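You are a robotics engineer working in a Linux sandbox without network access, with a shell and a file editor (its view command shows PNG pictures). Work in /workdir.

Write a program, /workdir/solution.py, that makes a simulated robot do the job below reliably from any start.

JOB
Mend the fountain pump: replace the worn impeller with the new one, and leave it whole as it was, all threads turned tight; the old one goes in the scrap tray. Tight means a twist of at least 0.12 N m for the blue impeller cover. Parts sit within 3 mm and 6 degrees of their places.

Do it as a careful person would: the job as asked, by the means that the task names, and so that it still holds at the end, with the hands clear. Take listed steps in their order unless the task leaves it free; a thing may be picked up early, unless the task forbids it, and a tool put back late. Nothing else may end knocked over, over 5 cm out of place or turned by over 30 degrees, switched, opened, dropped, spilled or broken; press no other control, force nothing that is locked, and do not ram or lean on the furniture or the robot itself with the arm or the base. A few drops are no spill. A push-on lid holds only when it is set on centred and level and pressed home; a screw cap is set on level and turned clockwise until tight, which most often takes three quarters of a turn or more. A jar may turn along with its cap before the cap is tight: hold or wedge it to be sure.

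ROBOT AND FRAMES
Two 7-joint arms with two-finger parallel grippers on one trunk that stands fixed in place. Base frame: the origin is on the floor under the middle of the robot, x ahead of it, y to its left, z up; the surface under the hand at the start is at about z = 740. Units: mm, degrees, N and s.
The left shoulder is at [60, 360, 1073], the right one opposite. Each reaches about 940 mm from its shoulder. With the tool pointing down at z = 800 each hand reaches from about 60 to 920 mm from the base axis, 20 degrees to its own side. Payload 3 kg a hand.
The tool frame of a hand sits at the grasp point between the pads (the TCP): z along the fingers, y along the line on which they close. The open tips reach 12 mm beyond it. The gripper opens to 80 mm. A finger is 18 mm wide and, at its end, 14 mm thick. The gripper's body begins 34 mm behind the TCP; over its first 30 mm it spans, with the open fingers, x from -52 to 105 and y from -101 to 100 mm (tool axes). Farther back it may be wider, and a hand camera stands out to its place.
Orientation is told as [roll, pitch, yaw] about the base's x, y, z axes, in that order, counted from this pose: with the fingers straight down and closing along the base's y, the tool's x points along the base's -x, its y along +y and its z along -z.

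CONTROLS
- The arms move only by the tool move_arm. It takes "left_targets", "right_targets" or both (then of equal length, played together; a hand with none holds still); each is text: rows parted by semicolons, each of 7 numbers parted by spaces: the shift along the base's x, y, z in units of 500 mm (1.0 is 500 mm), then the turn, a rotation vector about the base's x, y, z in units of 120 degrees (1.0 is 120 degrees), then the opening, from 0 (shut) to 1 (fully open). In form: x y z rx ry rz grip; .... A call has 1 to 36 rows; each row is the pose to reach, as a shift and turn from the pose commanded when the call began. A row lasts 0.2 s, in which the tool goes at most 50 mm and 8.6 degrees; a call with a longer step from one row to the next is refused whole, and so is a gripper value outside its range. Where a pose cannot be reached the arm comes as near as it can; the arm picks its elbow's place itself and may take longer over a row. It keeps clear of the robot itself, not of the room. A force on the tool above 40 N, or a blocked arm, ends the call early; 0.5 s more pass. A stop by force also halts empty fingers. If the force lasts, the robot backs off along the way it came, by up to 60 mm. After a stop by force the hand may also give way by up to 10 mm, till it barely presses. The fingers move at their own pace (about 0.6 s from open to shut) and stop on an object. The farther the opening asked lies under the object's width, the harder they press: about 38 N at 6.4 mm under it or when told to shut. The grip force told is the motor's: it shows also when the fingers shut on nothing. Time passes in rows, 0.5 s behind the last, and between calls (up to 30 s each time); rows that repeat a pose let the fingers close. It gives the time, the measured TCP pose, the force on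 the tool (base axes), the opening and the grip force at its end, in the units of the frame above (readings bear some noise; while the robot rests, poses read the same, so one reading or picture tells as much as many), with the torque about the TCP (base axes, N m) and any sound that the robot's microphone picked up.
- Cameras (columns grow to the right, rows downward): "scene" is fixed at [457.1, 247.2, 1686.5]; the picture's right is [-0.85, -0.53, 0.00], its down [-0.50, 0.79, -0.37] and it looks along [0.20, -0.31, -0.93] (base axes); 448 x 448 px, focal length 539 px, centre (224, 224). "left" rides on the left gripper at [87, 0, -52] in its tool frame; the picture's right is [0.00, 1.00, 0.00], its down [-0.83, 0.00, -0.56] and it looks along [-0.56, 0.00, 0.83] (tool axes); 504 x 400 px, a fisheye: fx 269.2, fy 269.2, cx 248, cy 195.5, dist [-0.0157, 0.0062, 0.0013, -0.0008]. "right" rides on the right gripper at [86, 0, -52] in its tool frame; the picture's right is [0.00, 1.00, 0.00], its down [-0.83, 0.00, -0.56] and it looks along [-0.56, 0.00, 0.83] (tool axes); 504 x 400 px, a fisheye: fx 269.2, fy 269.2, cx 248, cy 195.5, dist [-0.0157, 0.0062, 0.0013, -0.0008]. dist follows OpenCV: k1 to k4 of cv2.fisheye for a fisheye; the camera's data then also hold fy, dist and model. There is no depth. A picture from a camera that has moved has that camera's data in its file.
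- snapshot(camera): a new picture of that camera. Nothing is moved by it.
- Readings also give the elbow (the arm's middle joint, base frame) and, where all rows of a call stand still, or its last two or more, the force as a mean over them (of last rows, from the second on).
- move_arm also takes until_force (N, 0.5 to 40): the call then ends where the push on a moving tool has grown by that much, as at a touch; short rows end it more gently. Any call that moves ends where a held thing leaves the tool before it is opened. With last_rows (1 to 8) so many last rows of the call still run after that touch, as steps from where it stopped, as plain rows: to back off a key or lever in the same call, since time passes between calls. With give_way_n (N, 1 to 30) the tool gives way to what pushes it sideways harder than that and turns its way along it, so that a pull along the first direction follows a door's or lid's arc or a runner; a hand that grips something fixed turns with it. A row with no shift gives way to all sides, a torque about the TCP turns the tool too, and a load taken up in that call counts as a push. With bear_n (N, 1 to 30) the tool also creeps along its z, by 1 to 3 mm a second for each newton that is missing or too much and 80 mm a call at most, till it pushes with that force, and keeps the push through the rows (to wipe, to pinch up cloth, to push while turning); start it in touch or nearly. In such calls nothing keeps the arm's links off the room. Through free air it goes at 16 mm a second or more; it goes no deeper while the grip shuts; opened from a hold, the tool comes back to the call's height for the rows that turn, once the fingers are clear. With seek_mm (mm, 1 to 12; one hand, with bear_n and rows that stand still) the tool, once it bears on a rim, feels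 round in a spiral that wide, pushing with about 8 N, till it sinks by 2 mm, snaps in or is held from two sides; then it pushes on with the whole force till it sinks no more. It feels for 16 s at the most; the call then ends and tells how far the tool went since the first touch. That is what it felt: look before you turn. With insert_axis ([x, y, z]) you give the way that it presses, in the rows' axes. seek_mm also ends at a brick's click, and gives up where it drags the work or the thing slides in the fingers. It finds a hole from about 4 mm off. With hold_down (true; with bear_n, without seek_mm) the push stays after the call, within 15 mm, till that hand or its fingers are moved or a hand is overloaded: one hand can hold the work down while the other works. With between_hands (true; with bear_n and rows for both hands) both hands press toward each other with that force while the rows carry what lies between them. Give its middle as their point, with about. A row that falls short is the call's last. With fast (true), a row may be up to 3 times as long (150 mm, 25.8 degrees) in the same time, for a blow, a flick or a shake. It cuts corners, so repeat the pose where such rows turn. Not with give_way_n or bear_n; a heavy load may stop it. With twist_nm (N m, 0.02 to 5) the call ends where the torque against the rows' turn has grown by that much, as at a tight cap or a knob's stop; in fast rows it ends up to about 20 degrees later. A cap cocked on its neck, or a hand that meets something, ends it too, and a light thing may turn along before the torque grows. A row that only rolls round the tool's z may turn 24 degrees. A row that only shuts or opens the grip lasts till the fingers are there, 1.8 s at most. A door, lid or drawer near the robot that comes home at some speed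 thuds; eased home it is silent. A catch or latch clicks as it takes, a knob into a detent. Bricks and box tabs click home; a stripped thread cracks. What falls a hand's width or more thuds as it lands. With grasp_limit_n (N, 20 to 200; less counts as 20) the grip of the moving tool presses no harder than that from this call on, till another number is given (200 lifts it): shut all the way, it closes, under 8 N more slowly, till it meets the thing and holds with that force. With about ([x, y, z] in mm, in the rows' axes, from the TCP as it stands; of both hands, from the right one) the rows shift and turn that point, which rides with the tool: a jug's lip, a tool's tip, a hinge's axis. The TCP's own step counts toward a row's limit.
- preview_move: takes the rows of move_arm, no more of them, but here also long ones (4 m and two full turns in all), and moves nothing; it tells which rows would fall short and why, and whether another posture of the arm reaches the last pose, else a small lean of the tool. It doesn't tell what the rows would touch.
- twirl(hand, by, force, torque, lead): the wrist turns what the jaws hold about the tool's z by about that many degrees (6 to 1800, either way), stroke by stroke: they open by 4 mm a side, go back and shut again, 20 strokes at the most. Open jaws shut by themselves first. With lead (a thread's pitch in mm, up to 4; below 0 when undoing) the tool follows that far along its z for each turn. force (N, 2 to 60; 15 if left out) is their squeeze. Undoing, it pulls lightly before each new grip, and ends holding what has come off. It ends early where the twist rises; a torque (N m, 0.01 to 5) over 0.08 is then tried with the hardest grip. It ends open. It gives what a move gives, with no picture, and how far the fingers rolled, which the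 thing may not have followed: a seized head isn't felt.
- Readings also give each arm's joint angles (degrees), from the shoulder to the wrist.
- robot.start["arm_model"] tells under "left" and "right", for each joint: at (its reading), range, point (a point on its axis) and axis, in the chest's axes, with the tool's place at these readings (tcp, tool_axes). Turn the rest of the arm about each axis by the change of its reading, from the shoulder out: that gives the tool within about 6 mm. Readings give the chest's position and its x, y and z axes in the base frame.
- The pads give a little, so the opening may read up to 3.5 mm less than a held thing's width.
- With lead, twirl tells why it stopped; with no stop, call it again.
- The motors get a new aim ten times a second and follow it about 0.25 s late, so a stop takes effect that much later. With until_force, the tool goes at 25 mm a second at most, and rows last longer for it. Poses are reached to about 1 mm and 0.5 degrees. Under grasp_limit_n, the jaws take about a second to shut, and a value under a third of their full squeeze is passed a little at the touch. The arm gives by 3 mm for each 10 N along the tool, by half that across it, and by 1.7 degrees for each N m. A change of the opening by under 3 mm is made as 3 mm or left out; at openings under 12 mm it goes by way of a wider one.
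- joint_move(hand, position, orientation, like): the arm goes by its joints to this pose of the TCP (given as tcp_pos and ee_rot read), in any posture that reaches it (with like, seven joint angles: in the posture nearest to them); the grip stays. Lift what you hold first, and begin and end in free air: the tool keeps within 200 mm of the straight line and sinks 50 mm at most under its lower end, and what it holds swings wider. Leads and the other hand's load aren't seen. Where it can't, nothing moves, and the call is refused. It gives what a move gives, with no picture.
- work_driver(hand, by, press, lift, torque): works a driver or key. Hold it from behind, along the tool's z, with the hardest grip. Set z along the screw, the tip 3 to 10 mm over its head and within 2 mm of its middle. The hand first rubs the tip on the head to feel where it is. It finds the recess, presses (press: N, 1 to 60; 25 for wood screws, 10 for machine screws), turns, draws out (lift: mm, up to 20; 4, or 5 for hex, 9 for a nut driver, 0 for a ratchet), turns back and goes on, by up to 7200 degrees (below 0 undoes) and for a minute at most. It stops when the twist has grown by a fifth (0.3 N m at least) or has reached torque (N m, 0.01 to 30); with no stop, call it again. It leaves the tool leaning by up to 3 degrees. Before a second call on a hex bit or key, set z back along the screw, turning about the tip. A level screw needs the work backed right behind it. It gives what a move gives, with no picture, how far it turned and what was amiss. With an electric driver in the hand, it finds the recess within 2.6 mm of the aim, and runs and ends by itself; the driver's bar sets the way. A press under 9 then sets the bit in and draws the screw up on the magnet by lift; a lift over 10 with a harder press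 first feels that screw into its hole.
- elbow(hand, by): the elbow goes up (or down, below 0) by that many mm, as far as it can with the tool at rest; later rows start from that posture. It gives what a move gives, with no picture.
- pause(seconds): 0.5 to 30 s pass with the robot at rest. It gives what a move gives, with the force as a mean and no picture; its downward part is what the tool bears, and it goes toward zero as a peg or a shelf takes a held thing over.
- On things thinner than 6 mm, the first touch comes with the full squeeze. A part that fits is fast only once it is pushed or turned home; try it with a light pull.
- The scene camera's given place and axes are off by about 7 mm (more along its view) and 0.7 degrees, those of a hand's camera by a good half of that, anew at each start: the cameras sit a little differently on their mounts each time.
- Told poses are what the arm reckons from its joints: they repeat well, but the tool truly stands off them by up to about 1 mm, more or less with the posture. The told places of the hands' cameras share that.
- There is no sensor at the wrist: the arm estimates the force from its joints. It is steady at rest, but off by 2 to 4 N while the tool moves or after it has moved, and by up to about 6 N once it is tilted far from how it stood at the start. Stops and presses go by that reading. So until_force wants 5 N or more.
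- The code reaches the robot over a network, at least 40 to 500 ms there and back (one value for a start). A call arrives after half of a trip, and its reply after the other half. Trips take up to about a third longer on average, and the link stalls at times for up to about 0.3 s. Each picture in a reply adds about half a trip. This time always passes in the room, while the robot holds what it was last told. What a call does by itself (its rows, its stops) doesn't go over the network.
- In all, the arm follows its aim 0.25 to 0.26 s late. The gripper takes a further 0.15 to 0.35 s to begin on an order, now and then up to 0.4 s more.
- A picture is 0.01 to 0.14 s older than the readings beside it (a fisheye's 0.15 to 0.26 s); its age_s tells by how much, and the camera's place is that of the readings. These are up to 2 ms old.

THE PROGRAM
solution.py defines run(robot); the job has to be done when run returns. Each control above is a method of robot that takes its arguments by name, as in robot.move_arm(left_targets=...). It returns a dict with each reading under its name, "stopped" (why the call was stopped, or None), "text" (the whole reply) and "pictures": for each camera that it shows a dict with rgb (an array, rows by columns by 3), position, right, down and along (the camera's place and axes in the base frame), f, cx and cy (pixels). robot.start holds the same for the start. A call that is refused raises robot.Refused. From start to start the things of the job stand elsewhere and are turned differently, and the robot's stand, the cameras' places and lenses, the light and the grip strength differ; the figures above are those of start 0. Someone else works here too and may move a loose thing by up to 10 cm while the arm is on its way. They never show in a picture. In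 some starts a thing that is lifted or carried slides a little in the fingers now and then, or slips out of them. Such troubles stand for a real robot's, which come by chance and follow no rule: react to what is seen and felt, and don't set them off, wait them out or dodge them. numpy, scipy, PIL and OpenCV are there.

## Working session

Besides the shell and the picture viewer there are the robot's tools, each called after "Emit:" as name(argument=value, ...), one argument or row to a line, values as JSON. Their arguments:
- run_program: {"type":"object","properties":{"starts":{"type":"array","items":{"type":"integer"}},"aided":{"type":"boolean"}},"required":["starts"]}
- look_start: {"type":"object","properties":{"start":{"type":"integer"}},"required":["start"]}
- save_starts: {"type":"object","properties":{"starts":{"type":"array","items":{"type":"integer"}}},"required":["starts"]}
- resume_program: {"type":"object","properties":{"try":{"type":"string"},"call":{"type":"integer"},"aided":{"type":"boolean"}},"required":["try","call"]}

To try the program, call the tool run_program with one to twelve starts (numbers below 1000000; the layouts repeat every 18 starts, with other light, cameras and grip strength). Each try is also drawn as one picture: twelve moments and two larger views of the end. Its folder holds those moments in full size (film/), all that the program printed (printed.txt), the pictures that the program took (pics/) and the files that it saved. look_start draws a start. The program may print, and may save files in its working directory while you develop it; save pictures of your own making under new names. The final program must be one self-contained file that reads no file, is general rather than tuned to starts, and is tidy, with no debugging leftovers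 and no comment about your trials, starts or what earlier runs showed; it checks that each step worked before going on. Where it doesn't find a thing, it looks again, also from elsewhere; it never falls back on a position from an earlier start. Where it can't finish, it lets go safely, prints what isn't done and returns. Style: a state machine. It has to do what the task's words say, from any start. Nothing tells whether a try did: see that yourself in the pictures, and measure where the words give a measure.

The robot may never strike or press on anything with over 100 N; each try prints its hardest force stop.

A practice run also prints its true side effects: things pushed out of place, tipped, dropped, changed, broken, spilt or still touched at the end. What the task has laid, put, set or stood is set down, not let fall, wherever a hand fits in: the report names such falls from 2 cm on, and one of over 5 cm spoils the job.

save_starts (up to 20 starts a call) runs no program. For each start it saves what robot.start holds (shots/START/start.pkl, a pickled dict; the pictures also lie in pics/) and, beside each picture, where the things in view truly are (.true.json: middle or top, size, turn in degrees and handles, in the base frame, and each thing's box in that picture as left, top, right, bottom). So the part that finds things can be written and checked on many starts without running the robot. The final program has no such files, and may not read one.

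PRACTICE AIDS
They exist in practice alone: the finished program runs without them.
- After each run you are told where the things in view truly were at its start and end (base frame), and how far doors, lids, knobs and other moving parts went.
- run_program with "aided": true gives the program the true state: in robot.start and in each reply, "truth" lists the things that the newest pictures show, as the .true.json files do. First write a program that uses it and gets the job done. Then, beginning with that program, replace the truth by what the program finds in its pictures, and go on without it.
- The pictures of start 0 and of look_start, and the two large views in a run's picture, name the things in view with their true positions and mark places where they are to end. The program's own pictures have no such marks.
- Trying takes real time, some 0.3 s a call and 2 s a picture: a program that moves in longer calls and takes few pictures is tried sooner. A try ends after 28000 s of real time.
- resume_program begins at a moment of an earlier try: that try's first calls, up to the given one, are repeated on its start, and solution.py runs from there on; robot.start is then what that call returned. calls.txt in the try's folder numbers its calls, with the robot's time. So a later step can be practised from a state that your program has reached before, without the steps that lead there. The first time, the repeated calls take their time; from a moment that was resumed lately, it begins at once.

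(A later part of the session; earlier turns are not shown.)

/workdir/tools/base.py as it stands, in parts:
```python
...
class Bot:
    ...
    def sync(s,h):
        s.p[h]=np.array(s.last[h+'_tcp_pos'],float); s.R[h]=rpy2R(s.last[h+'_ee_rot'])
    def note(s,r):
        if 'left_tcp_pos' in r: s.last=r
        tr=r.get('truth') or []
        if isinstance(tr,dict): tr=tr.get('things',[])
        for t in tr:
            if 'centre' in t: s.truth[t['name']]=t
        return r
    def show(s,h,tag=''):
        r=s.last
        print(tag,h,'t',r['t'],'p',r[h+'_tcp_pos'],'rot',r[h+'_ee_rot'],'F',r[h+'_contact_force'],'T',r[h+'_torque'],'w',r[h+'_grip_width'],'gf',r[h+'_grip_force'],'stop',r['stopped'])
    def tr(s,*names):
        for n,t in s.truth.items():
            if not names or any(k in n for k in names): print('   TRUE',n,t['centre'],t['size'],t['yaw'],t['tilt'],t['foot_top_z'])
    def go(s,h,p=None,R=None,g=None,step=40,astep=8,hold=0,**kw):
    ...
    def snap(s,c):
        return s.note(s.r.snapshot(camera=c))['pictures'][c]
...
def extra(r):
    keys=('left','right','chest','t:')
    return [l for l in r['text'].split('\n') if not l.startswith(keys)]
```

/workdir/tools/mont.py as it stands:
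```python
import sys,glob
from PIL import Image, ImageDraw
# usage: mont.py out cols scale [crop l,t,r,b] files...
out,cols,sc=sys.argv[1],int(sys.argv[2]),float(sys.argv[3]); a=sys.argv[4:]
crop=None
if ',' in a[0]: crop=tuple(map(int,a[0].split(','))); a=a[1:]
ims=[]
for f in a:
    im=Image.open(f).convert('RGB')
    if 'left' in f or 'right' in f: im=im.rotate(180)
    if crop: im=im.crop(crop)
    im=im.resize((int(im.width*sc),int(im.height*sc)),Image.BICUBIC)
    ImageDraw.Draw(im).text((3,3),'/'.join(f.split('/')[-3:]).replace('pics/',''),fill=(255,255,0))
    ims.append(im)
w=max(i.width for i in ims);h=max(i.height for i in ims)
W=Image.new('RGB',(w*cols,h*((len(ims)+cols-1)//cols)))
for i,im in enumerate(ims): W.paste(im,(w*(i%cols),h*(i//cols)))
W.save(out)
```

View /workdir/view/m1.png

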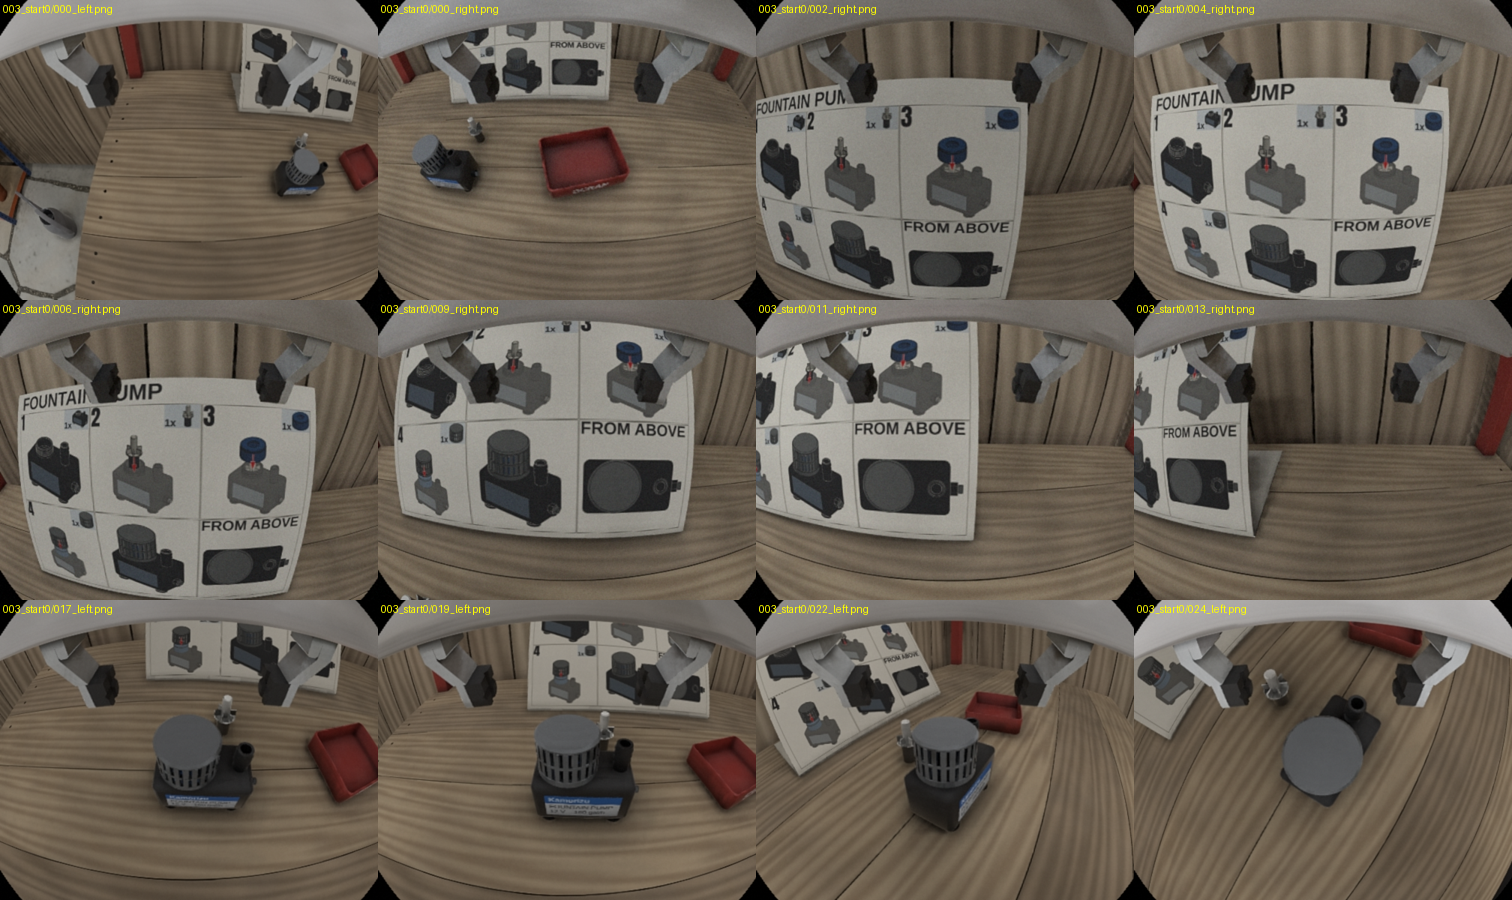

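View /workdir/view/m2.png

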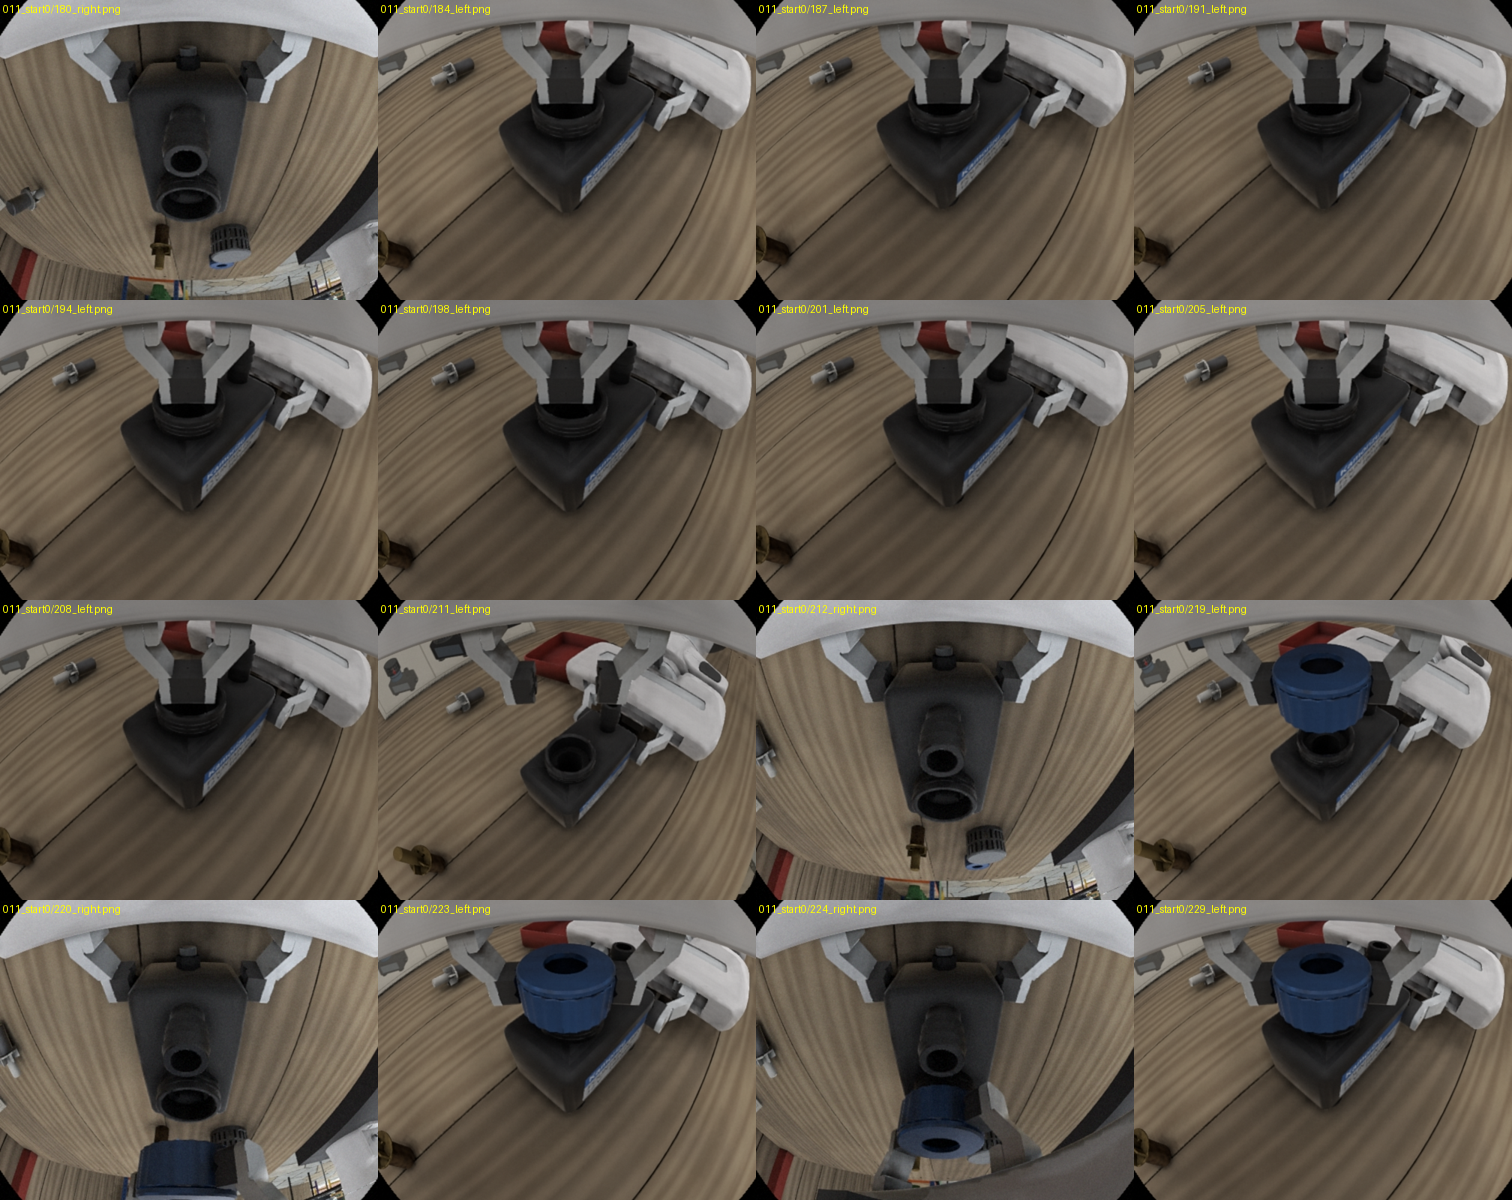

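```bash
cd /workdir; tail -32 runs/010_start0/calls.txt | cut -c1-170; echo; tail -30 runs/010_start0/printed.txt | cut -c1-220; echo; tail -22 runs/013_start0/printed.txt | cut -c1-200
```

```text
120 142.6 s move_arm
121 143.8 s move_arm
122 145.0 s move_arm
123 146.1 s move_arm
124 147.3 s move_arm
125 149.7 s move_arm
126 149.8 s snapshot
127 149.9 s snapshot
128 151.5 s move_arm
129 151.6 s snapshot
130 153.0 s move_arm
131 154.9 s move_arm
132 156.1 s move_arm
133 157.2 s move_arm
134 157.3 s snapshot
135 159.1 s move_arm
136 159.2 s snapshot
137 160.2 s move_arm
138 160.2 s snapshot
139 161.6 s move_arm
140 161.7 s snapshot
141 162.9 s move_arm
142 165.4 s move_arm
143 165.4 s snapshot
144 167.4 s move_arm
145 167.5 s snapshot
146 168.9 s move_arm
147 169.0 s snapshot
148 170.2 s move_arm
149 172.6 s move_arm
150 172.6 s snapshot
151 172.7 s snapshot

up left t 135.6 p [479.1, 40.7, 828.8] rot [-0.4, 0.1, -89.9] F [1.0, -0.4, -1.6] T [-0.03, 0.23, 0.05] w 12.5 gf 38.5 stop None
[]
up left t 136.8 p [478.9, 40.9, 830.1] rot [-0.4, 0.1, -89.9] F [0.6, -0.2, -2.1] T [0.0, 0.13, 0.07] w 12.5 gf 38.1 stop None
[]
up left t 138.0 p [479.0, 40.9, 831.2] rot [-0.4, 0.1, -89.9] F [0.0, -0.2, -2.4] T [-0.02, 0.09, 0.05] w 12.5 gf 38.1 stop None
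[]
up left t 139.1 p [478.8, 40.8, 833.5] rot [-0.3, 0.1, -89.9] F [0.3, -0.2, -2.3] T [0.04, 0.02, 0.01] w 12.5 gf 37.4 stop None
[]
up left t 140.3 p [478.8, 40.7, 834.3] rot [-0.3, 0.1, -89.9] F [0.8, -0.5, -2.2] T [0.03, 0.07, -0.01] w 12.5 gf 38.1 stop None
[]
up left t 141.5 p [478.9, 40.7, 836.1] rot [-0.3, 0.0, -89.9] F [0.0, -0.6, -2.2] T [0.03, 0.04, 0.02] w 12.5 gf 38.2 stop None
[]
up left t 142.6 p [479.0, 40.9, 837.3] rot [-0.3, 0.1, -89.9] F [-0.2, -0.1, -2.2] T [-0.03, 0.04, 0.0] w 12.5 gf 38.4 stop None
[]
up left t 143.8 p [479.0, 40.9, 839.2] rot [-0.3, 0.0, -89.9] F [-0.4, -0.3, -2.5] T [-0.1, 0.01, 0.07] w 12.5 gf 38.4 stop None
[]
up left t 145.0 p [478.8, 41.0, 840.5] rot [-0.3, 0.0, -89.9] F [-0.3, -0.4, -2.3] T [-0.12, -0.01, 0.06] w 12.5 gf 38.1 stop None
[]
up left t 146.1 p [478.7, 40.8, 842.4] rot [-0.3, 0.0, -89.9] F [-0.4, 0.0, -2.2] T [-0.09, -0.07, 0.11] w 12.5 gf 37.8 stop None
[]
up left t 147.3 p [478.9, 40.9, 843.1] rot [-0.4, 0.1, -89.9] F [0.0, -0.1, -2.0] T [-0.08, 0.06, 0.09] w 12.5 gf 38.2 stop None
[]
 left t 149.7 p [479.0, 40.6, 884.8] rot [-0.3, 0.1, -89.9] F [-0.9, -0.2, -2.1] T [-0.1, -0.08, 0.03] w 12.5 gf 37.8 stop None
   TRUE worn impeller [479.0, 40.0, 858.0] [30.0, 30.0, 66.0] -90.0 0 [825.0, 891.0]
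down left t 154.9 p [519.7, 200.2, 799.8] rot [0.0, -0.1, -90.0] F [0.0, -0.4, 0.7] T [-0.02, 0.26, -0.11] w 12.5 gf 37.8 stop stopped in row 7 (left hand): the force on the tool changed by as much as was asked; the comm
   TRUE worn impeller [519.0, 200.0, 773.0] [30.0, 30.0, 66.0] -90.0 0 [740.0, 806.0]
grip left t 168.9 p [717.0, 59.2, 800.3] rot [-0.1, 0.3, -30.0] F [0.0, -0.6, -0.1] T [-0.04, -0.09, 0.04] w 12.5 gf 37.7 stop None
   TRUE fountain pump [479.0, 17.0, 784.0] [113.0, 58.0, 88.0] -90.0 0 [740.0, 828.0]
   TRUE new impeller [479.0, 40.0, 863.0] [30.0, 30.0, 66.0] -148.0 0 [830.0, 896.0]
 left t 172.6 p [478.9, 40.6, 889.7] rot [-0.1, 0.2, -89.9] F [0.2, -0.9, -1.8] T [0.1, -0.18, -0.06] w 12.5 gf 38.0 stop None

[]
press left t 394.0 p [479.0, 39.7, 842.7] rot [-0.3, -0.2, -90.7] F [0.1, -0.8, -0.1] T [0.2, -0.08, 0.12] w 57.9 gf 37.4 stop None
[]
press left t 394.9 p [479.1, 39.5, 841.4] rot [-0.3, -0.2, -90.7] F [0.1, -0.9, -0.2] T [0.16, -0.1, 0.16] w 57.9 gf 38.2 stop None
[]
press left t 395.9 p [479.0, 39.7, 840.6] rot [-0.3, -0.2, -90.7] F [-0.1, -1.0, -0.2] T [0.17, -0.12, 0.17] w 57.9 gf 37.9 stop None
[]
press left t 396.9 p [479.0, 39.7, 839.4] rot [-0.3, -0.2, -90.7] F [-0.1, -1.0, -0.1] T [0.21, -0.08, 0.15] w 57.9 gf 38.3 stop None
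[]
press left t 397.8 p [479.0, 39.3, 837.9] rot [-0.3, -0.2, -90.7] F [-0.1, -1.2, 0.3] T [0.32, -0.04, 0.18] w 57.9 gf 37.6 stop None
[]
press left t 398.9 p [478.9, 39.4, 836.9] rot [-0.3, -0.2, -90.7] F [-0.3, -1.8, 0.3] T [0.31, -0.03, 0.18] w 57.9 gf 37.6 stop None
[]
press left t 399.8 p [479.0, 39.3, 835.8] rot [-0.3, -0.2, -90.7] F [0.1, -1.5, 0.3] T [0.29, 0.01, 0.15] w 57.9 gf 38.2 stop None
[]
press left t 400.8 p [478.9, 39.4, 834.9] rot [-0.3, -0.2, -90.7] F [-0.4, -1.3, 0.5] T [0.22, -0.12, 0.13] w 57.9 gf 37.6 stop None
[]
press left t 401.8 p [479.0, 39.5, 833.3] rot [-0.3, -0.2, -90.7] F [-0.6, -1.7, 0.3] T [0.21, -0.19, 0.11] w 57.9 gf 37.5 stop None
[]
   TRUE grey strainer cage [479.0, 39.0, 825.0] [58.0, 58.0, 42.0] -90.0 0 [804.0, 846.0]
{'stopped': None, 'text': 'left hand would fall short: row 2 (row 2: the arm is stretched; short by 433.0 mm and 0.0 degrees; no clear posture reaches the last pose from here)', 'left hand would fall 
{'stopped': None, 'text': 'every row is in reach', 'every row is in reach': '', 'truth': [{'name': 'fountain pump', 'centre': [478.0, 16.0, 784.0], 'size': [113.0, 58.0, 88.0], 'yaw': -90.0, 'tilt': 0
```

```bash
cd /workdir; python3 tools/mont.py view/m1.png 6 0.5 $(for s in $(seq 0 17); do echo shots/$s/pics/000_left.png; done; for s in $(seq 0 17); do echo shots/$s/pics/000_right.png; done)
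```

```text
(no output)
```

View /workdir/view/m1.png

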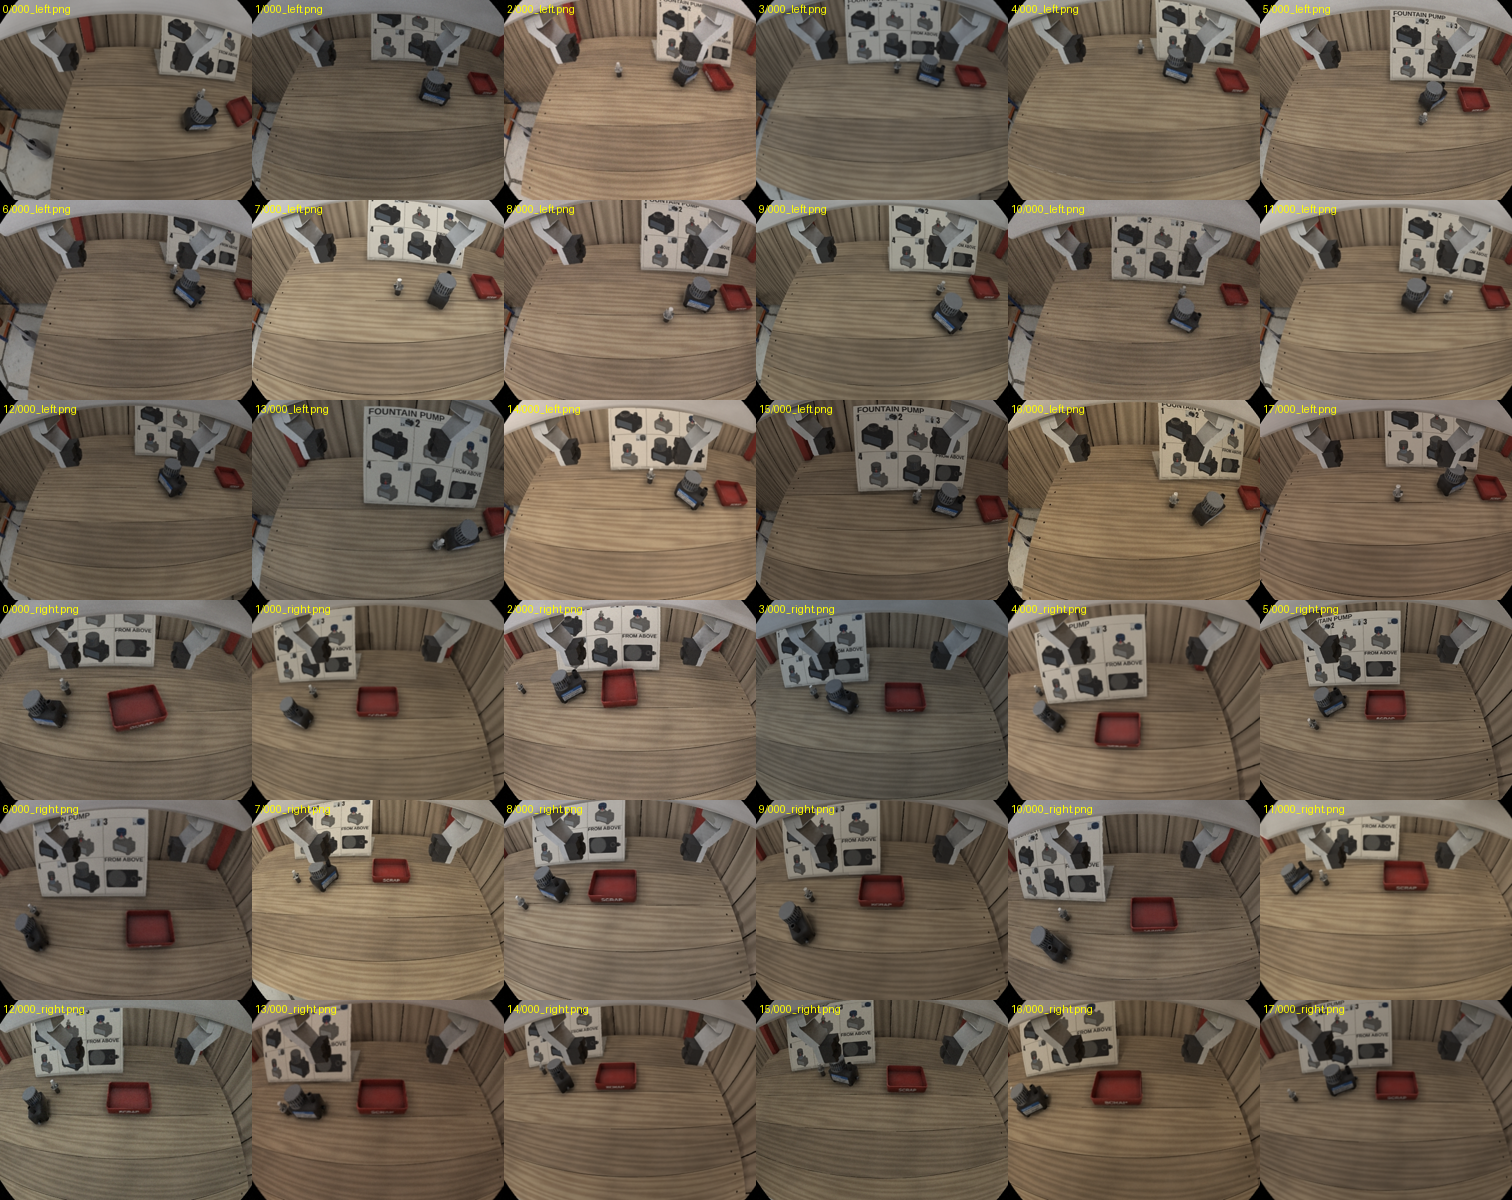

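```bash
cd /workdir; cat tools/base.py > solution.py; cat >> solution.py <<'EOF'
def run(robot):
    b=Bot(robot); h='left'; b.g={'left':0,'right':0}
    b.show(h,'start')
    if b.last['left_grip_width']<5: return
    W=np.array([479.,40.5,0.]); yaw=-90
    for d in ([0,0],[1.5,0],[3,0],[0,-3],[-5,0],[0,7]):
        P=W+[d[0],d[1],0]
        b.go(h,P+[0,0,880],[0,0,yaw],step=10,hold=1)
        r=b.go(h,P+[0,0,822],step=3,until_force=6); b.show(h,str(d)); print(extra(r)[1:-1])
        b.snap(h); b.snap('right'); b.tr('new imp')
        if b.last['left_grip_width']<5: return
        if d==[3,0] or d==[-5,0]:
            r=b.go(h,hold=2,bear_n=8,seek_mm=6); b.show(h,'  seek'); print(extra(r)); b.snap(h); b.tr('new imp')
        b.go(h,b.p[h]*[1,1,0]+[0,0,880],step=10)
    b.go(h,W+[0,0,880],[0,0,yaw],step=10,hold=1)
    r=b.go(h,W+[0,0,820],step=3,until_force=6); b.show(h,'final')
    for k in range(4):
        r=b.go(h,b.p[h]-[0,0,1.2],hold=2); b.show(h,'press'); print(extra(r))
    b.snap(h); b.tr('new imp')
    b.go(h,g=0.72); b.go(h,W+[0,0,880]); b.snap(h); b.snap('right'); b.tr()
EOF
```

```text
(no output)
```

Emit:
resume_program(
  try="010_start0",
  call=151,
  aided=true,
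)

```text
start 0: the program ran to its end; ended at 171 s after 0 calls; force stops 0; side effects: fp body is still touched; picture: runs/014_start0/film.png
truly, at the start (base frame, mm): fountain pump middle [624.0, 87.0, 784.0], turned -93.0 degrees; new impeller middle [717.0, 59.0, 773.0], turned -88.0 degrees; blue impeller cover middle [625.0, 109.0, 810.0], turned -93.0 degrees; grey strainer cage middle [625.0, 109.0, 819.0], turned -93.0 degrees; scrap tray top [655.0, -156.0, 744.0], turned -77.0 degrees; scrap tray middle [655.0, -156.0, 757.0], turned -77.0 degrees; leaflet middle [938.0, -19.0, 873.0], turned -91.0 degrees
truly, at the end (base frame, mm): fountain pump middle [479.0, 17.0, 784.0], turned -90.0 degrees; new impeller middle [693.0, 54.0, 760.0], turned -135.0 degrees; blue impeller cover middle [420.0, 321.0, 752.0], turned 76.0 degrees; grey strainer cage middle [420.0, 221.0, 761.0], turned -90.0 degrees; worn impeller middle [519.0, 200.0, 773.0], turned -90.0 degrees; scrap tray top [655.0, -156.0, 744.0], turned -77.0 degrees; scrap tray middle [655.0, -156.0, 757.0], turned -77.0 degrees; leaflet middle [938.0, -19.0, 873.0], turned -91.0 degrees
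start left t 171.3 p [647.0, 54.3, 890.0] rot [0.2, -0.3, -47.6] F [0.9, -0.6, -1.2] T [0.13, -0.02, -0.06] w 0.0 gf 29.5 stop None
```

```bash
cd /workdir; sed -i "s/'new imp'/'worn imp'/g" solution.py
```

```text
(no output)
```

Emit:
resume_program(
  try="010_start0",
  call=127,
  aided=true,
)

```text
start 0: the program ran to its end; ended at 212 s after 45 calls; force stops 0; side effects: fp body is still touched; picture: runs/015_start0/film.png
truly, at the start (base frame, mm): fountain pump middle [624.0, 87.0, 784.0], turned -93.0 degrees; new impeller middle [717.0, 59.0, 773.0], turned -88.0 degrees; blue impeller cover middle [625.0, 109.0, 810.0], turned -93.0 degrees; grey strainer cage middle [625.0, 109.0, 819.0], turned -93.0 degrees; scrap tray top [655.0, -156.0, 744.0], turned -77.0 degrees; scrap tray middle [655.0, -156.0, 757.0], turned -77.0 degrees; leaflet middle [938.0, -19.0, 873.0], turned -91.0 degrees
truly, at the end (base frame, mm): fountain pump middle [479.0, 17.0, 784.0], turned -90.0 degrees; new impeller middle [717.0, 59.0, 773.0], turned -88.0 degrees; blue impeller cover middle [420.0, 321.0, 752.0], turned 76.0 degrees; grey strainer cage middle [420.0, 221.0, 761.0], turned -90.0 degrees; worn impeller middle [479.0, 40.0, 799.0], turned -90.0 degrees; scrap tray top [655.0, -156.0, 744.0], turned -77.0 degrees; scrap tray middle [655.0, -156.0, 757.0], turned -77.0 degrees
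e now lies on the row's line, as far along as the tool got
[]
   TRUE worn impeller [473.0, 40.0, 831.0] [30.0, 30.0, 66.0] -90.0 0 [798.0, 864.0]
  seek left t 193.3 p [479.4, 38.9, 825.9] rot [0.7, -0.7, -90.2] F [-0.1, -0.6, -1.4] T [0.11, -0.21, 0.07] w 12.5 gf 37.8 stop stopped in row 3 (left hand): it sank and bears again, or is held from two sides; the commanded pose is now the measured one
['the left tool went since the first touch: [5.4, -1.1, -31.9]', 'stopped in row 3 (left hand): it sank and bears again, or is held from two sides; the commanded pose is now the measured one']
   TRUE worn impeller [479.0, 39.0, 799.0] [30.0, 30.0, 66.0] -90.0 1 [766.0, 832.0]
[0, 7] left t 197.8 p [478.8, 47.1, 870.6] rot [0.3, -0.1, -90.2] F [-1.1, -1.9, 1.8] T [0.02, -0.01, -0.01] w 12.5 gf 38.0 stop stopped in row 6 (left hand): the force on the tool changed by as much as was asked; the commanded pose now lies on the row's line, as far along as the tool got
[]
   TRUE worn impeller [479.0, 47.0, 844.0] [30.0, 30.0, 66.0] -90.0 0 [811.0, 877.0]
final left t 204.1 p [479.2, 40.5, 829.4] rot [-0.2, -0.3, -89.7] F [0.4, -0.9, -1.5] T [-0.08, -0.04, -0.05] w 12.5 gf 37.3 stop stopped in row 19 (left hand): the force on the tool changed by as much as was asked; the commanded pose now lies on the row's line, as far along as the tool got
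press left t 205.3 p [479.0, 40.6, 828.1] rot [-0.2, -0.3, -89.7] F [0.1, -0.2, -0.9] T [-0.02, 0.05, -0.06] w 12.5 gf 38.0 stop None
[]
press left t 206.5 p [479.1, 40.7, 826.9] rot [-0.2, -0.3, -89.7] F [0.0, -0.2, -0.8] T [0.0, 0.08, -0.05] w 12.5 gf 37.8 stop None
[]
press left t 207.7 p [479.0, 40.6, 825.6] rot [-0.2, -0.3, -89.7] F [0.6, -1.5, -0.7] T [-0.04, 0.14, 0.01] w 12.5 gf 38.4 stop None
[]
press left t 208.8 p [479.7, 40.7, 825.5] rot [-0.3, -0.1, -89.8] F [1.3, -2.5, 1.6] T [-0.17, 0.07, 0.02] w 12.5 gf 38.1 stop None
[]
   TRUE worn impeller [479.0, 40.0, 799.0] [30.0, 30.0, 66.0] -90.0 0 [766.0, 832.0]
   TRUE fountain pump [479.0, 17.0, 784.0] [113.0, 58.0, 88.0] -90.0 0 [740.0, 828.0]
   TRUE new impeller [717.0, 59.0, 773.0] [30.0, 30.0, 66.0] -88.0 0 [740.0, 806.0]
   TRUE blue impeller cover [420.0, 321.0, 752.0] [48.0, 48.0, 24.0] 76.0 0 [740.0, 764.0]
   TRUE grey strainer cage [420.0, 221.0, 761.0] [58.0, 58.0, 42.0] -90.0 0 [740.0, 782.0]
   TRUE worn impeller [479.0, 40.0, 799.0] [30.0, 30.0, 66.0] -90.0 0 [766.0, 832.0]
   TRUE scrap tray [655.0, -156.0, 757.0] [140.0, 110.0, 34.0] -77.0 0 [740.0, 774.0]
```

```bash
cd /workdir; cut -c1-190 runs/015_start0/printed.txt | head -28; python3 tools/mont.py view/m1.png 4 0.75 $(ls runs/015_start0/pics/*.png | grep -v scene | sed -n '1,4p;5,8p;12,15p')
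```

```text
start left t 149.9 p [479.2, 40.7, 884.7] rot [-0.3, 0.1, -89.9] F [-0.8, -0.4, -2.1] T [-0.07, -0.07, 0.03] w 12.5 gf 38.2 stop None
[0, 0] left t 155.8 p [478.5, 40.2, 826.0] rot [0.3, -0.1, -90.4] F [-1.3, 1.1, 1.3] T [0.18, 0.07, -0.12] w 12.5 gf 37.9 stop stopped in row 20 (left hand): the force on the tool changed by
[]
   TRUE worn impeller [479.0, 40.0, 799.0] [30.0, 30.0, 66.0] -91.0 0 [766.0, 832.0]
[1.5, 0] left t 163.4 p [480.7, 40.7, 826.0] rot [-0.1, 0.0, -89.8] F [0.2, -0.3, 0.1] T [0.02, 0.1, 0.13] w 12.5 gf 38.1 stop stopped in row 20 (left hand): the force on the tool changed by
[]
   TRUE worn impeller [480.0, 41.0, 799.0] [30.0, 30.0, 66.0] -90.0 0 [766.0, 832.0]
[3, 0] left t 168.9 p [482.5, 40.5, 857.8] rot [-0.2, 0.0, -89.8] F [1.0, -1.2, -1.0] T [-0.02, 0.05, 0.01] w 12.5 gf 38.4 stop stopped in row 10 (left hand): the force on the tool changed b
[]
   TRUE worn impeller [482.0, 40.0, 831.0] [30.0, 30.0, 66.0] -90.0 0 [798.0, 864.0]
  seek left t 174.7 p [480.0, 39.8, 825.7] rot [0.1, 0.3, -89.9] F [-0.5, -0.5, -1.0] T [0.07, -0.13, 0.02] w 12.5 gf 37.8 stop stopped in row 3 (left hand): it sank and bears again, or is h
['the left tool went since the first touch: [-2.8, -0.6, -32.0]', 'stopped in row 3 (left hand): it sank and bears again, or is held from two sides; the commanded pose is now the measured on
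   TRUE worn impeller [480.0, 40.0, 799.0] [30.0, 30.0, 66.0] -90.0 0 [766.0, 832.0]
[0, -3] left t 180.1 p [479.4, 38.3, 856.8] rot [0.1, 0.2, -89.9] F [0.8, -0.5, -1.3] T [0.05, -0.05, 0.04] w 12.5 gf 37.5 stop stopped in row 10 (left hand): the force on the tool changed b
[]
   TRUE worn impeller [479.0, 39.0, 830.0] [30.0, 30.0, 66.0] -90.0 0 [797.0, 863.0]
[-5, 0] left t 185.0 p [473.7, 40.2, 857.9] rot [-0.1, -0.4, -89.9] F [0.0, -0.5, -0.4] T [0.01, -0.11, -0.01] w 12.5 gf 37.9 stop stopped in row 10 (left hand): the force on the tool change
[]
   TRUE worn impeller [473.0, 40.0, 831.0] [30.0, 30.0, 66.0] -90.0 0 [798.0, 864.0]
  seek left t 193.3 p [479.4, 38.9, 825.9] rot [0.7, -0.7, -90.2] F [-0.1, -0.6, -1.4] T [0.11, -0.21, 0.07] w 12.5 gf 37.8 stop stopped in row 3 (left hand): it sank and bears again, or is 
['the left tool went since the first touch: [5.4, -1.1, -31.9]', 'stopped in row 3 (left hand): it sank and bears again, or is held from two sides; the commanded pose is now the measured one
   TRUE worn impeller [479.0, 39.0, 799.0] [30.0, 30.0, 66.0] -90.0 1 [766.0, 832.0]
[0, 7] left t 197.8 p [478.8, 47.1, 870.6] rot [0.3, -0.1, -90.2] F [-1.1, -1.9, 1.8] T [0.02, -0.01, -0.01] w 12.5 gf 38.0 stop stopped in row 6 (left hand): the force on the tool changed b
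[]
   TRUE worn impeller [479.0, 47.0, 844.0] [30.0, 30.0, 66.0] -90.0 0 [811.0, 877.0]
final left t 204.1 p [479.2, 40.5, 829.4] rot [-0.2, -0.3, -89.7] F [0.4, -0.9, -1.5] T [-0.08, -0.04, -0.05] w 12.5 gf 37.3 stop stopped in row 19 (left hand): the force on the tool changed
press left t 205.3 p [479.0, 40.6, 828.1] rot [-0.2, -0.3, -89.7] F [0.1, -0.2, -0.9] T [-0.02, 0.05, -0.06] w 12.5 gf 38.0 stop None
[]
```

View /workdir/view/m1.png

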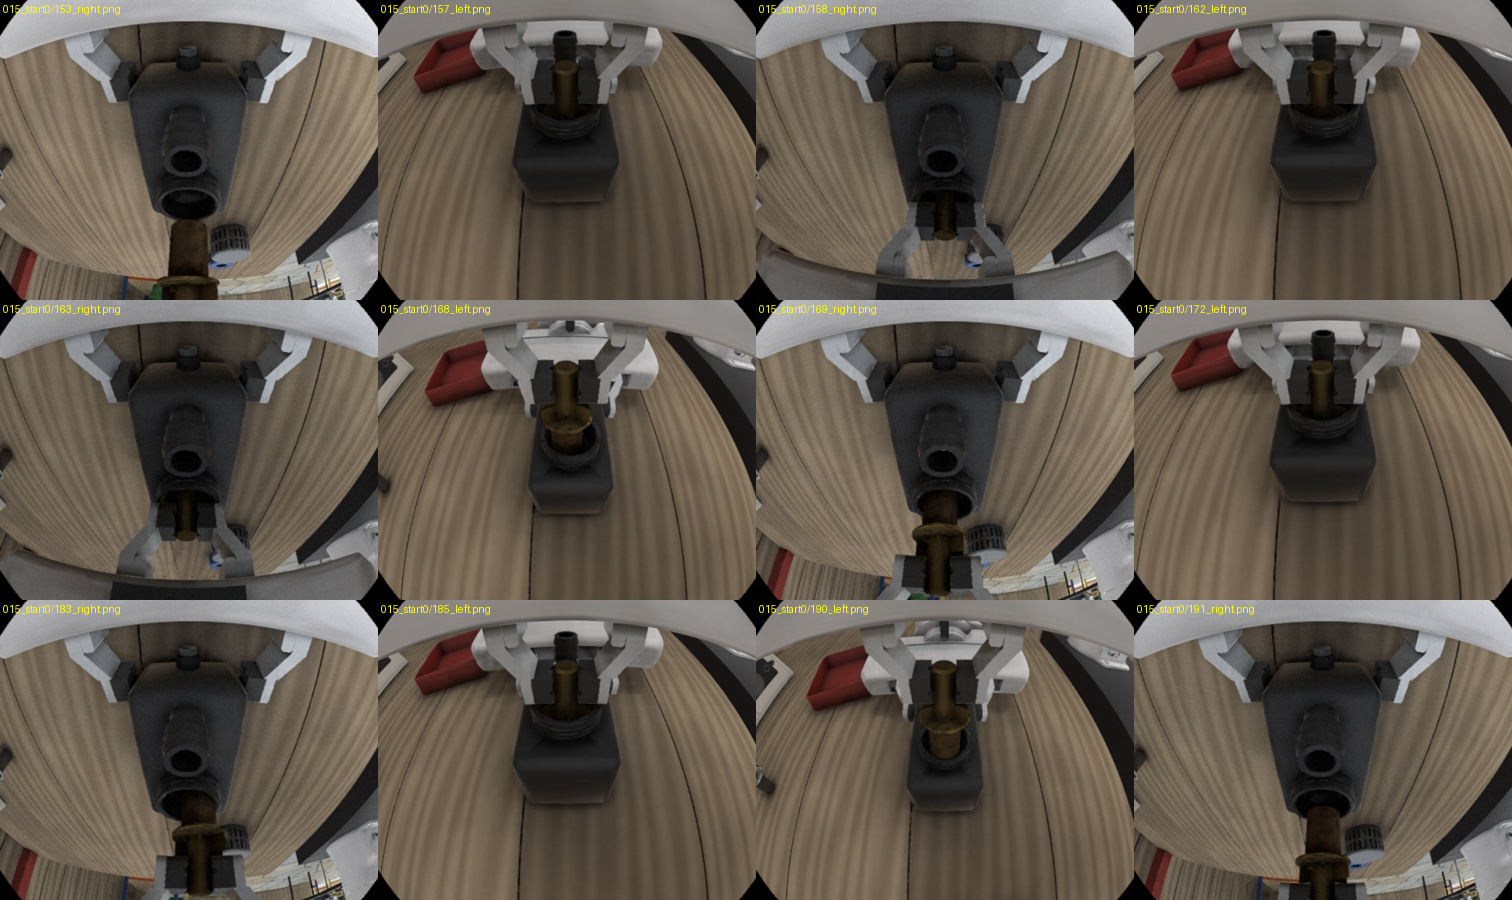

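```bash
cd /workdir; tail -1 runs/015_start0/calls.txt; cat tools/base.py > solution.py; cat >> solution.py <<'EOF'
def run(robot):
    b=Bot(robot); h='left'; b.g={'left':0.72,'right':0}
    def sh(t):
        r=b.last; print(t,r['t'],r[h+'_tcp_pos'],r[h+'_ee_rot'],'F',r[h+'_contact_force'],'T',r[h+'_torque'][2],r['right_torque'][2],'w',r[h+'_grip_width'],(r['stopped'] or '')[30:90],[l for l in extra(r) if 'heard' in l or 'touch' in l])
    W=np.array([479.,40.,0.]); V=np.array([420,321,0.])
    b.go(h,V+[0,0,880],[0,0,-90],g=1); b.go(h,V+[0,0,756.5],step=20); b.go(h,g=0); sh('grip'); b.go(h,V+[0,0,860])
    for d in ([3,0],[0,-4],[0,0]):
        P=W+[d[0],d[1],0]
        b.go(h,P+[0,0,852],[0,0,-90]); b.snap(h); b.snap('right')
        b.go(h,P+[0,0,812],step=3,until_force=6); sh(str(d)); b.tr('cover')
        b.go(h,hold=2,bear_n=8,seek_mm=6); sh('  seek'); b.snap(h); b.snap('right'); b.tr('cover')
        if d!=[0,0]: b.go(h,b.p[h]+[0,0,30],step=3,until_force=10); sh('  up')
    C=b.p[h].copy()
    robot.move_arm(left_targets='0 0 0 0 0 0 0',grasp_limit_n=25)
    r=b.note(robot.twirl(hand='left',by=720,force=25,torque=0.25,lead=3)); b.sync(h); b.g[h]=r['left_grip_width']/80; sh('twirl'); print(extra(r)); b.snap(h); b.tr('cover')
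    b.go(h,g=0.9,grasp_limit_n=200); b.go(h,W+[0,0,880],[0,0,-90]); b.snap(h); b.snap('right')
    V=np.array([420,221,0.])
    b.go(h,V+[0,0,880],g=1); b.go(h,V+[0,0,769],step=20); b.go(h,g=0); sh('grip'); b.go(h,V+[0,0,870])
    P=W+[3,2,0]
    b.go(h,P+[0,0,868]); b.snap(h); b.snap('right')
    b.go(h,P+[0,0,822],step=3,until_force=6); sh('cage'); b.tr('cage')
    b.go(h,hold=2,bear_n=8,seek_mm=6); sh('  seek'); b.snap(h); b.snap('right'); b.tr('cage')
    for f in (15,22,30):
        b.go(h,hold=8,bear_n=f); sh('  bear %d'%f); b.snap(h); b.tr('cage')
    for k in range(3):
        b.go(h,b.p[h]+[0,0,1.2],hold=2); sh('pull')
    b.snap(h); b.tr('cage')
EOF
```

```text
172 211.6 s snapshot
```

Emit:
resume_program(
  try="015_start0",
  call=196,
  aided=true,
)

```text
refused: call: 1 to 172 in that try
```

Emit:
resume_program(
  try="015_start0",
  call=172,
  aided=true,
)

```text
start 0: the program ran to its end; ended at 312 s after 55 calls; force stops 0; side effects: fp body is still touched; fp cage is still touched; picture: runs/016_start0/film.png
truly, at the start (base frame, mm): fountain pump middle [624.0, 87.0, 784.0], turned -93.0 degrees; new impeller middle [717.0, 59.0, 773.0], turned -88.0 degrees; blue impeller cover middle [625.0, 109.0, 810.0], turned -93.0 degrees; grey strainer cage middle [625.0, 109.0, 819.0], turned -93.0 degrees; scrap tray top [655.0, -156.0, 744.0], turned -77.0 degrees; scrap tray middle [655.0, -156.0, 757.0], turned -77.0 degrees; leaflet middle [938.0, -19.0, 873.0], turned -91.0 degrees
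truly, at the end (base frame, mm): fountain pump middle [479.0, 15.0, 784.0], turned -90.0 degrees; new impeller middle [717.0, 59.0, 773.0], turned -88.0 degrees; blue impeller cover middle [479.0, 37.0, 814.0], turned 12.0 degrees; grey strainer cage middle [479.0, 37.0, 819.0], turned -90.0 degrees; scrap tray top [655.0, -156.0, 744.0], turned -77.0 degrees; scrap tray middle [655.0, -156.0, 757.0], turned -77.0 degrees
s was asked; the c []
[0, 0] 257.6 [478.7, 38.6, 830.0] [-0.4, -0.1, -89.9] F [-1.5, -0.7, 0.3] T -0.07 -0.12 w 46.6 the force on the tool changed by as much as was asked; the c []
   TRUE blue impeller cover [479.0, 39.0, 823.0] [48.0, 48.0, 24.0] 78.0 1 [810.0, 835.0]
  seek 264.6 [477.4, 37.5, 822.2] [-0.1, -0.1, -90.2] F [-0.3, -1.2, -1.9] T -0.07 0.03 w 46.6 it sank and bears again, or is held from two sides; the comm ['the left tool went since the first touch: [-1.1, -0.7, 0.0]']
   TRUE blue impeller cover [477.0, 38.0, 815.0] [48.0, 48.0, 24.0] 78.0 0 [803.0, 827.0]
twirl 280.7 [478.7, 39.0, 822.4] [0.4, -0.5, -159.3] F [0.2, 0.0, -0.6] T -0.15 0.01 w 70.7  the torque asked for []
['fingers rolled: 64.0', 'strokes: 3', 'stopped: the twist at the wrist rose to the torque asked for']
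   TRUE blue impeller cover [478.0, 39.0, 814.0] [48.0, 48.0, 24.0] 9.0 0 [802.0, 826.0]
grip 289.2 [419.1, 221.7, 768.8] [-0.2, 0.0, -89.9] F [-0.4, -0.2, -0.3] T 0.03 -0.01 w 57.9  []
cage 294.8 [481.7, 42.2, 854.7] [-0.2, 0.0, -90.0] F [0.6, -0.1, -1.0] T 0.01 -0.02 w 57.9 the force on the tool changed by as much as was asked; the c []
   TRUE grey strainer cage [481.0, 41.0, 847.0] [58.0, 58.0, 42.0] -90.0 0 [826.0, 868.0]
  seek 300.7 [478.7, 39.8, 828.2] [-0.2, -0.5, -89.4] F [-0.6, -1.0, -0.8] T 0.05 -0.13 w 57.9 it sank and bears again, or is held from two sides; the comm ['the left tool went since the first touch: [-3.0, -2.9, -26.2]']
   TRUE grey strainer cage [478.0, 39.0, 821.0] [58.0, 58.0, 42.0] -90.0 1 [799.0, 842.0]
  bear 15 303.2 [478.2, 38.9, 826.8] [0.0, -0.4, -89.6] F [-6.3, 2.2, 14.2] T 0.14 -0.34 w 57.9  ['heard: snap']
   TRUE grey strainer cage [478.0, 38.0, 819.0] [58.0, 58.0, 42.0] -90.0 0 [798.0, 840.0]
  bear 22 305.7 [478.5, 38.6, 826.7] [0.0, -0.5, -89.6] F [-8.8, 3.9, 19.6] T 0.02 0.41 w 57.9  []
   TRUE grey strainer cage [478.0, 38.0, 819.0] [58.0, 58.0, 42.0] -90.0 0 [798.0, 840.0]
  bear 30 308.2 [478.7, 38.4, 826.7] [0.0, -0.7, -89.6] F [-9.0, 3.9, 27.8] T 0.01 0.42 w 57.9  []
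   TRUE grey strainer cage [478.0, 38.0, 819.0] [58.0, 58.0, 42.0] -90.0 0 [798.0, 840.0]
pull 309.5 [479.1, 38.4, 826.7] [0.0, -0.7, -89.6] F [-10.8, 3.6, 29.0] T 0.01 -0.21 w 57.9  []
pull 310.6 [479.2, 38.2, 826.7] [0.0, -0.7, -89.6] F [-10.3, 3.4, 25.0] T 0.03 0.4 w 57.9  []
pull 311.8 [479.2, 38.1, 826.7] [0.1, -0.7, -89.6] F [-6.3, 3.2, 20.4] T 0.03 -0.12 w 57.9  []
   TRUE grey strainer cage [479.0, 37.0, 819.0] [58.0, 58.0, 42.0] -90.0 0 [798.0, 840.0]
```

```bash
cd /workdir; cut -c1-230 runs/016_start0/printed.txt | head -14
```

```text
grip 217.5 [420.3, 320.3, 757.0] [0.1, 0.1, -90.1] F [-0.2, 0.4, -1.1] T 0.07 -0.25 w 46.6  []
[3, 0] 223.5 [482.6, 39.3, 831.6] [0.1, 0.1, -90.1] F [0.2, -0.6, 0.1] T -0.05 0.04 w 46.6  the force on the tool changed by as much as was asked; the  []
   TRUE blue impeller cover [482.0, 40.0, 824.0] [48.0, 48.0, 24.0] 78.0 0 [812.0, 836.0]
  seek 228.2 [479.2, 37.9, 822.3] [0.1, 0.0, -90.1] F [-1.2, 0.4, 0.1] T 0.1 -0.07 w 46.6 it sank and bears again, or is held from two sides; the comm ['the left tool went since the first touch: [-3.0, -0.9, -9.1]']
   TRUE blue impeller cover [479.0, 39.0, 815.0] [48.0, 48.0, 24.0] 78.0 0 [803.0, 827.0]
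  up 231.0 [479.4, 38.3, 851.9] [0.1, 0.1, -90.1] F [-0.3, -0.3, -2.1] T 0.0 -0.23 w 46.6  []
[0, -4] 234.4 [478.9, 36.9, 830.3] [0.1, 0.1, -90.2] F [-0.5, 0.0, -0.6] T -0.22 0.0 w 46.6 the force on the tool changed by as much as was asked; the c []
   TRUE blue impeller cover [479.0, 38.0, 823.0] [48.0, 48.0, 24.0] 78.0 0 [810.0, 835.0]
  seek 252.4 [480.5, 36.6, 822.0] [0.2, -0.1, -89.8] F [2.3, 5.3, 7.4] T -0.06 0.14 w 46.6  ['the left tool went since the first touch: [1.2, -0.7, -0.5]']
   TRUE blue impeller cover [480.0, 37.0, 815.0] [48.0, 48.0, 24.0] 78.0 0 [803.0, 827.0]
  up 254.1 [477.6, 37.4, 823.2] [0.2, -0.1, -89.9] F [0.6, -0.2, -0.5] T 0.0 0.02 w 46.6 the force on the tool changed by as much as was asked; the c []
[0, 0] 257.6 [478.7, 38.6, 830.0] [-0.4, -0.1, -89.9] F [-1.5, -0.7, 0.3] T -0.07 -0.12 w 46.6 the force on the tool changed by as much as was asked; the c []
   TRUE blue impeller cover [479.0, 39.0, 823.0] [48.0, 48.0, 24.0] 78.0 1 [810.0, 835.0]
  seek 264.6 [477.4, 37.5, 822.2] [-0.1, -0.1, -90.2] F [-0.3, -1.2, -1.9] T -0.07 0.03 w 46.6 it sank and bears again, or is held from two sides; the comm ['the left tool went since the first touch: [-1.1, -0.7, 0.0]']
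```

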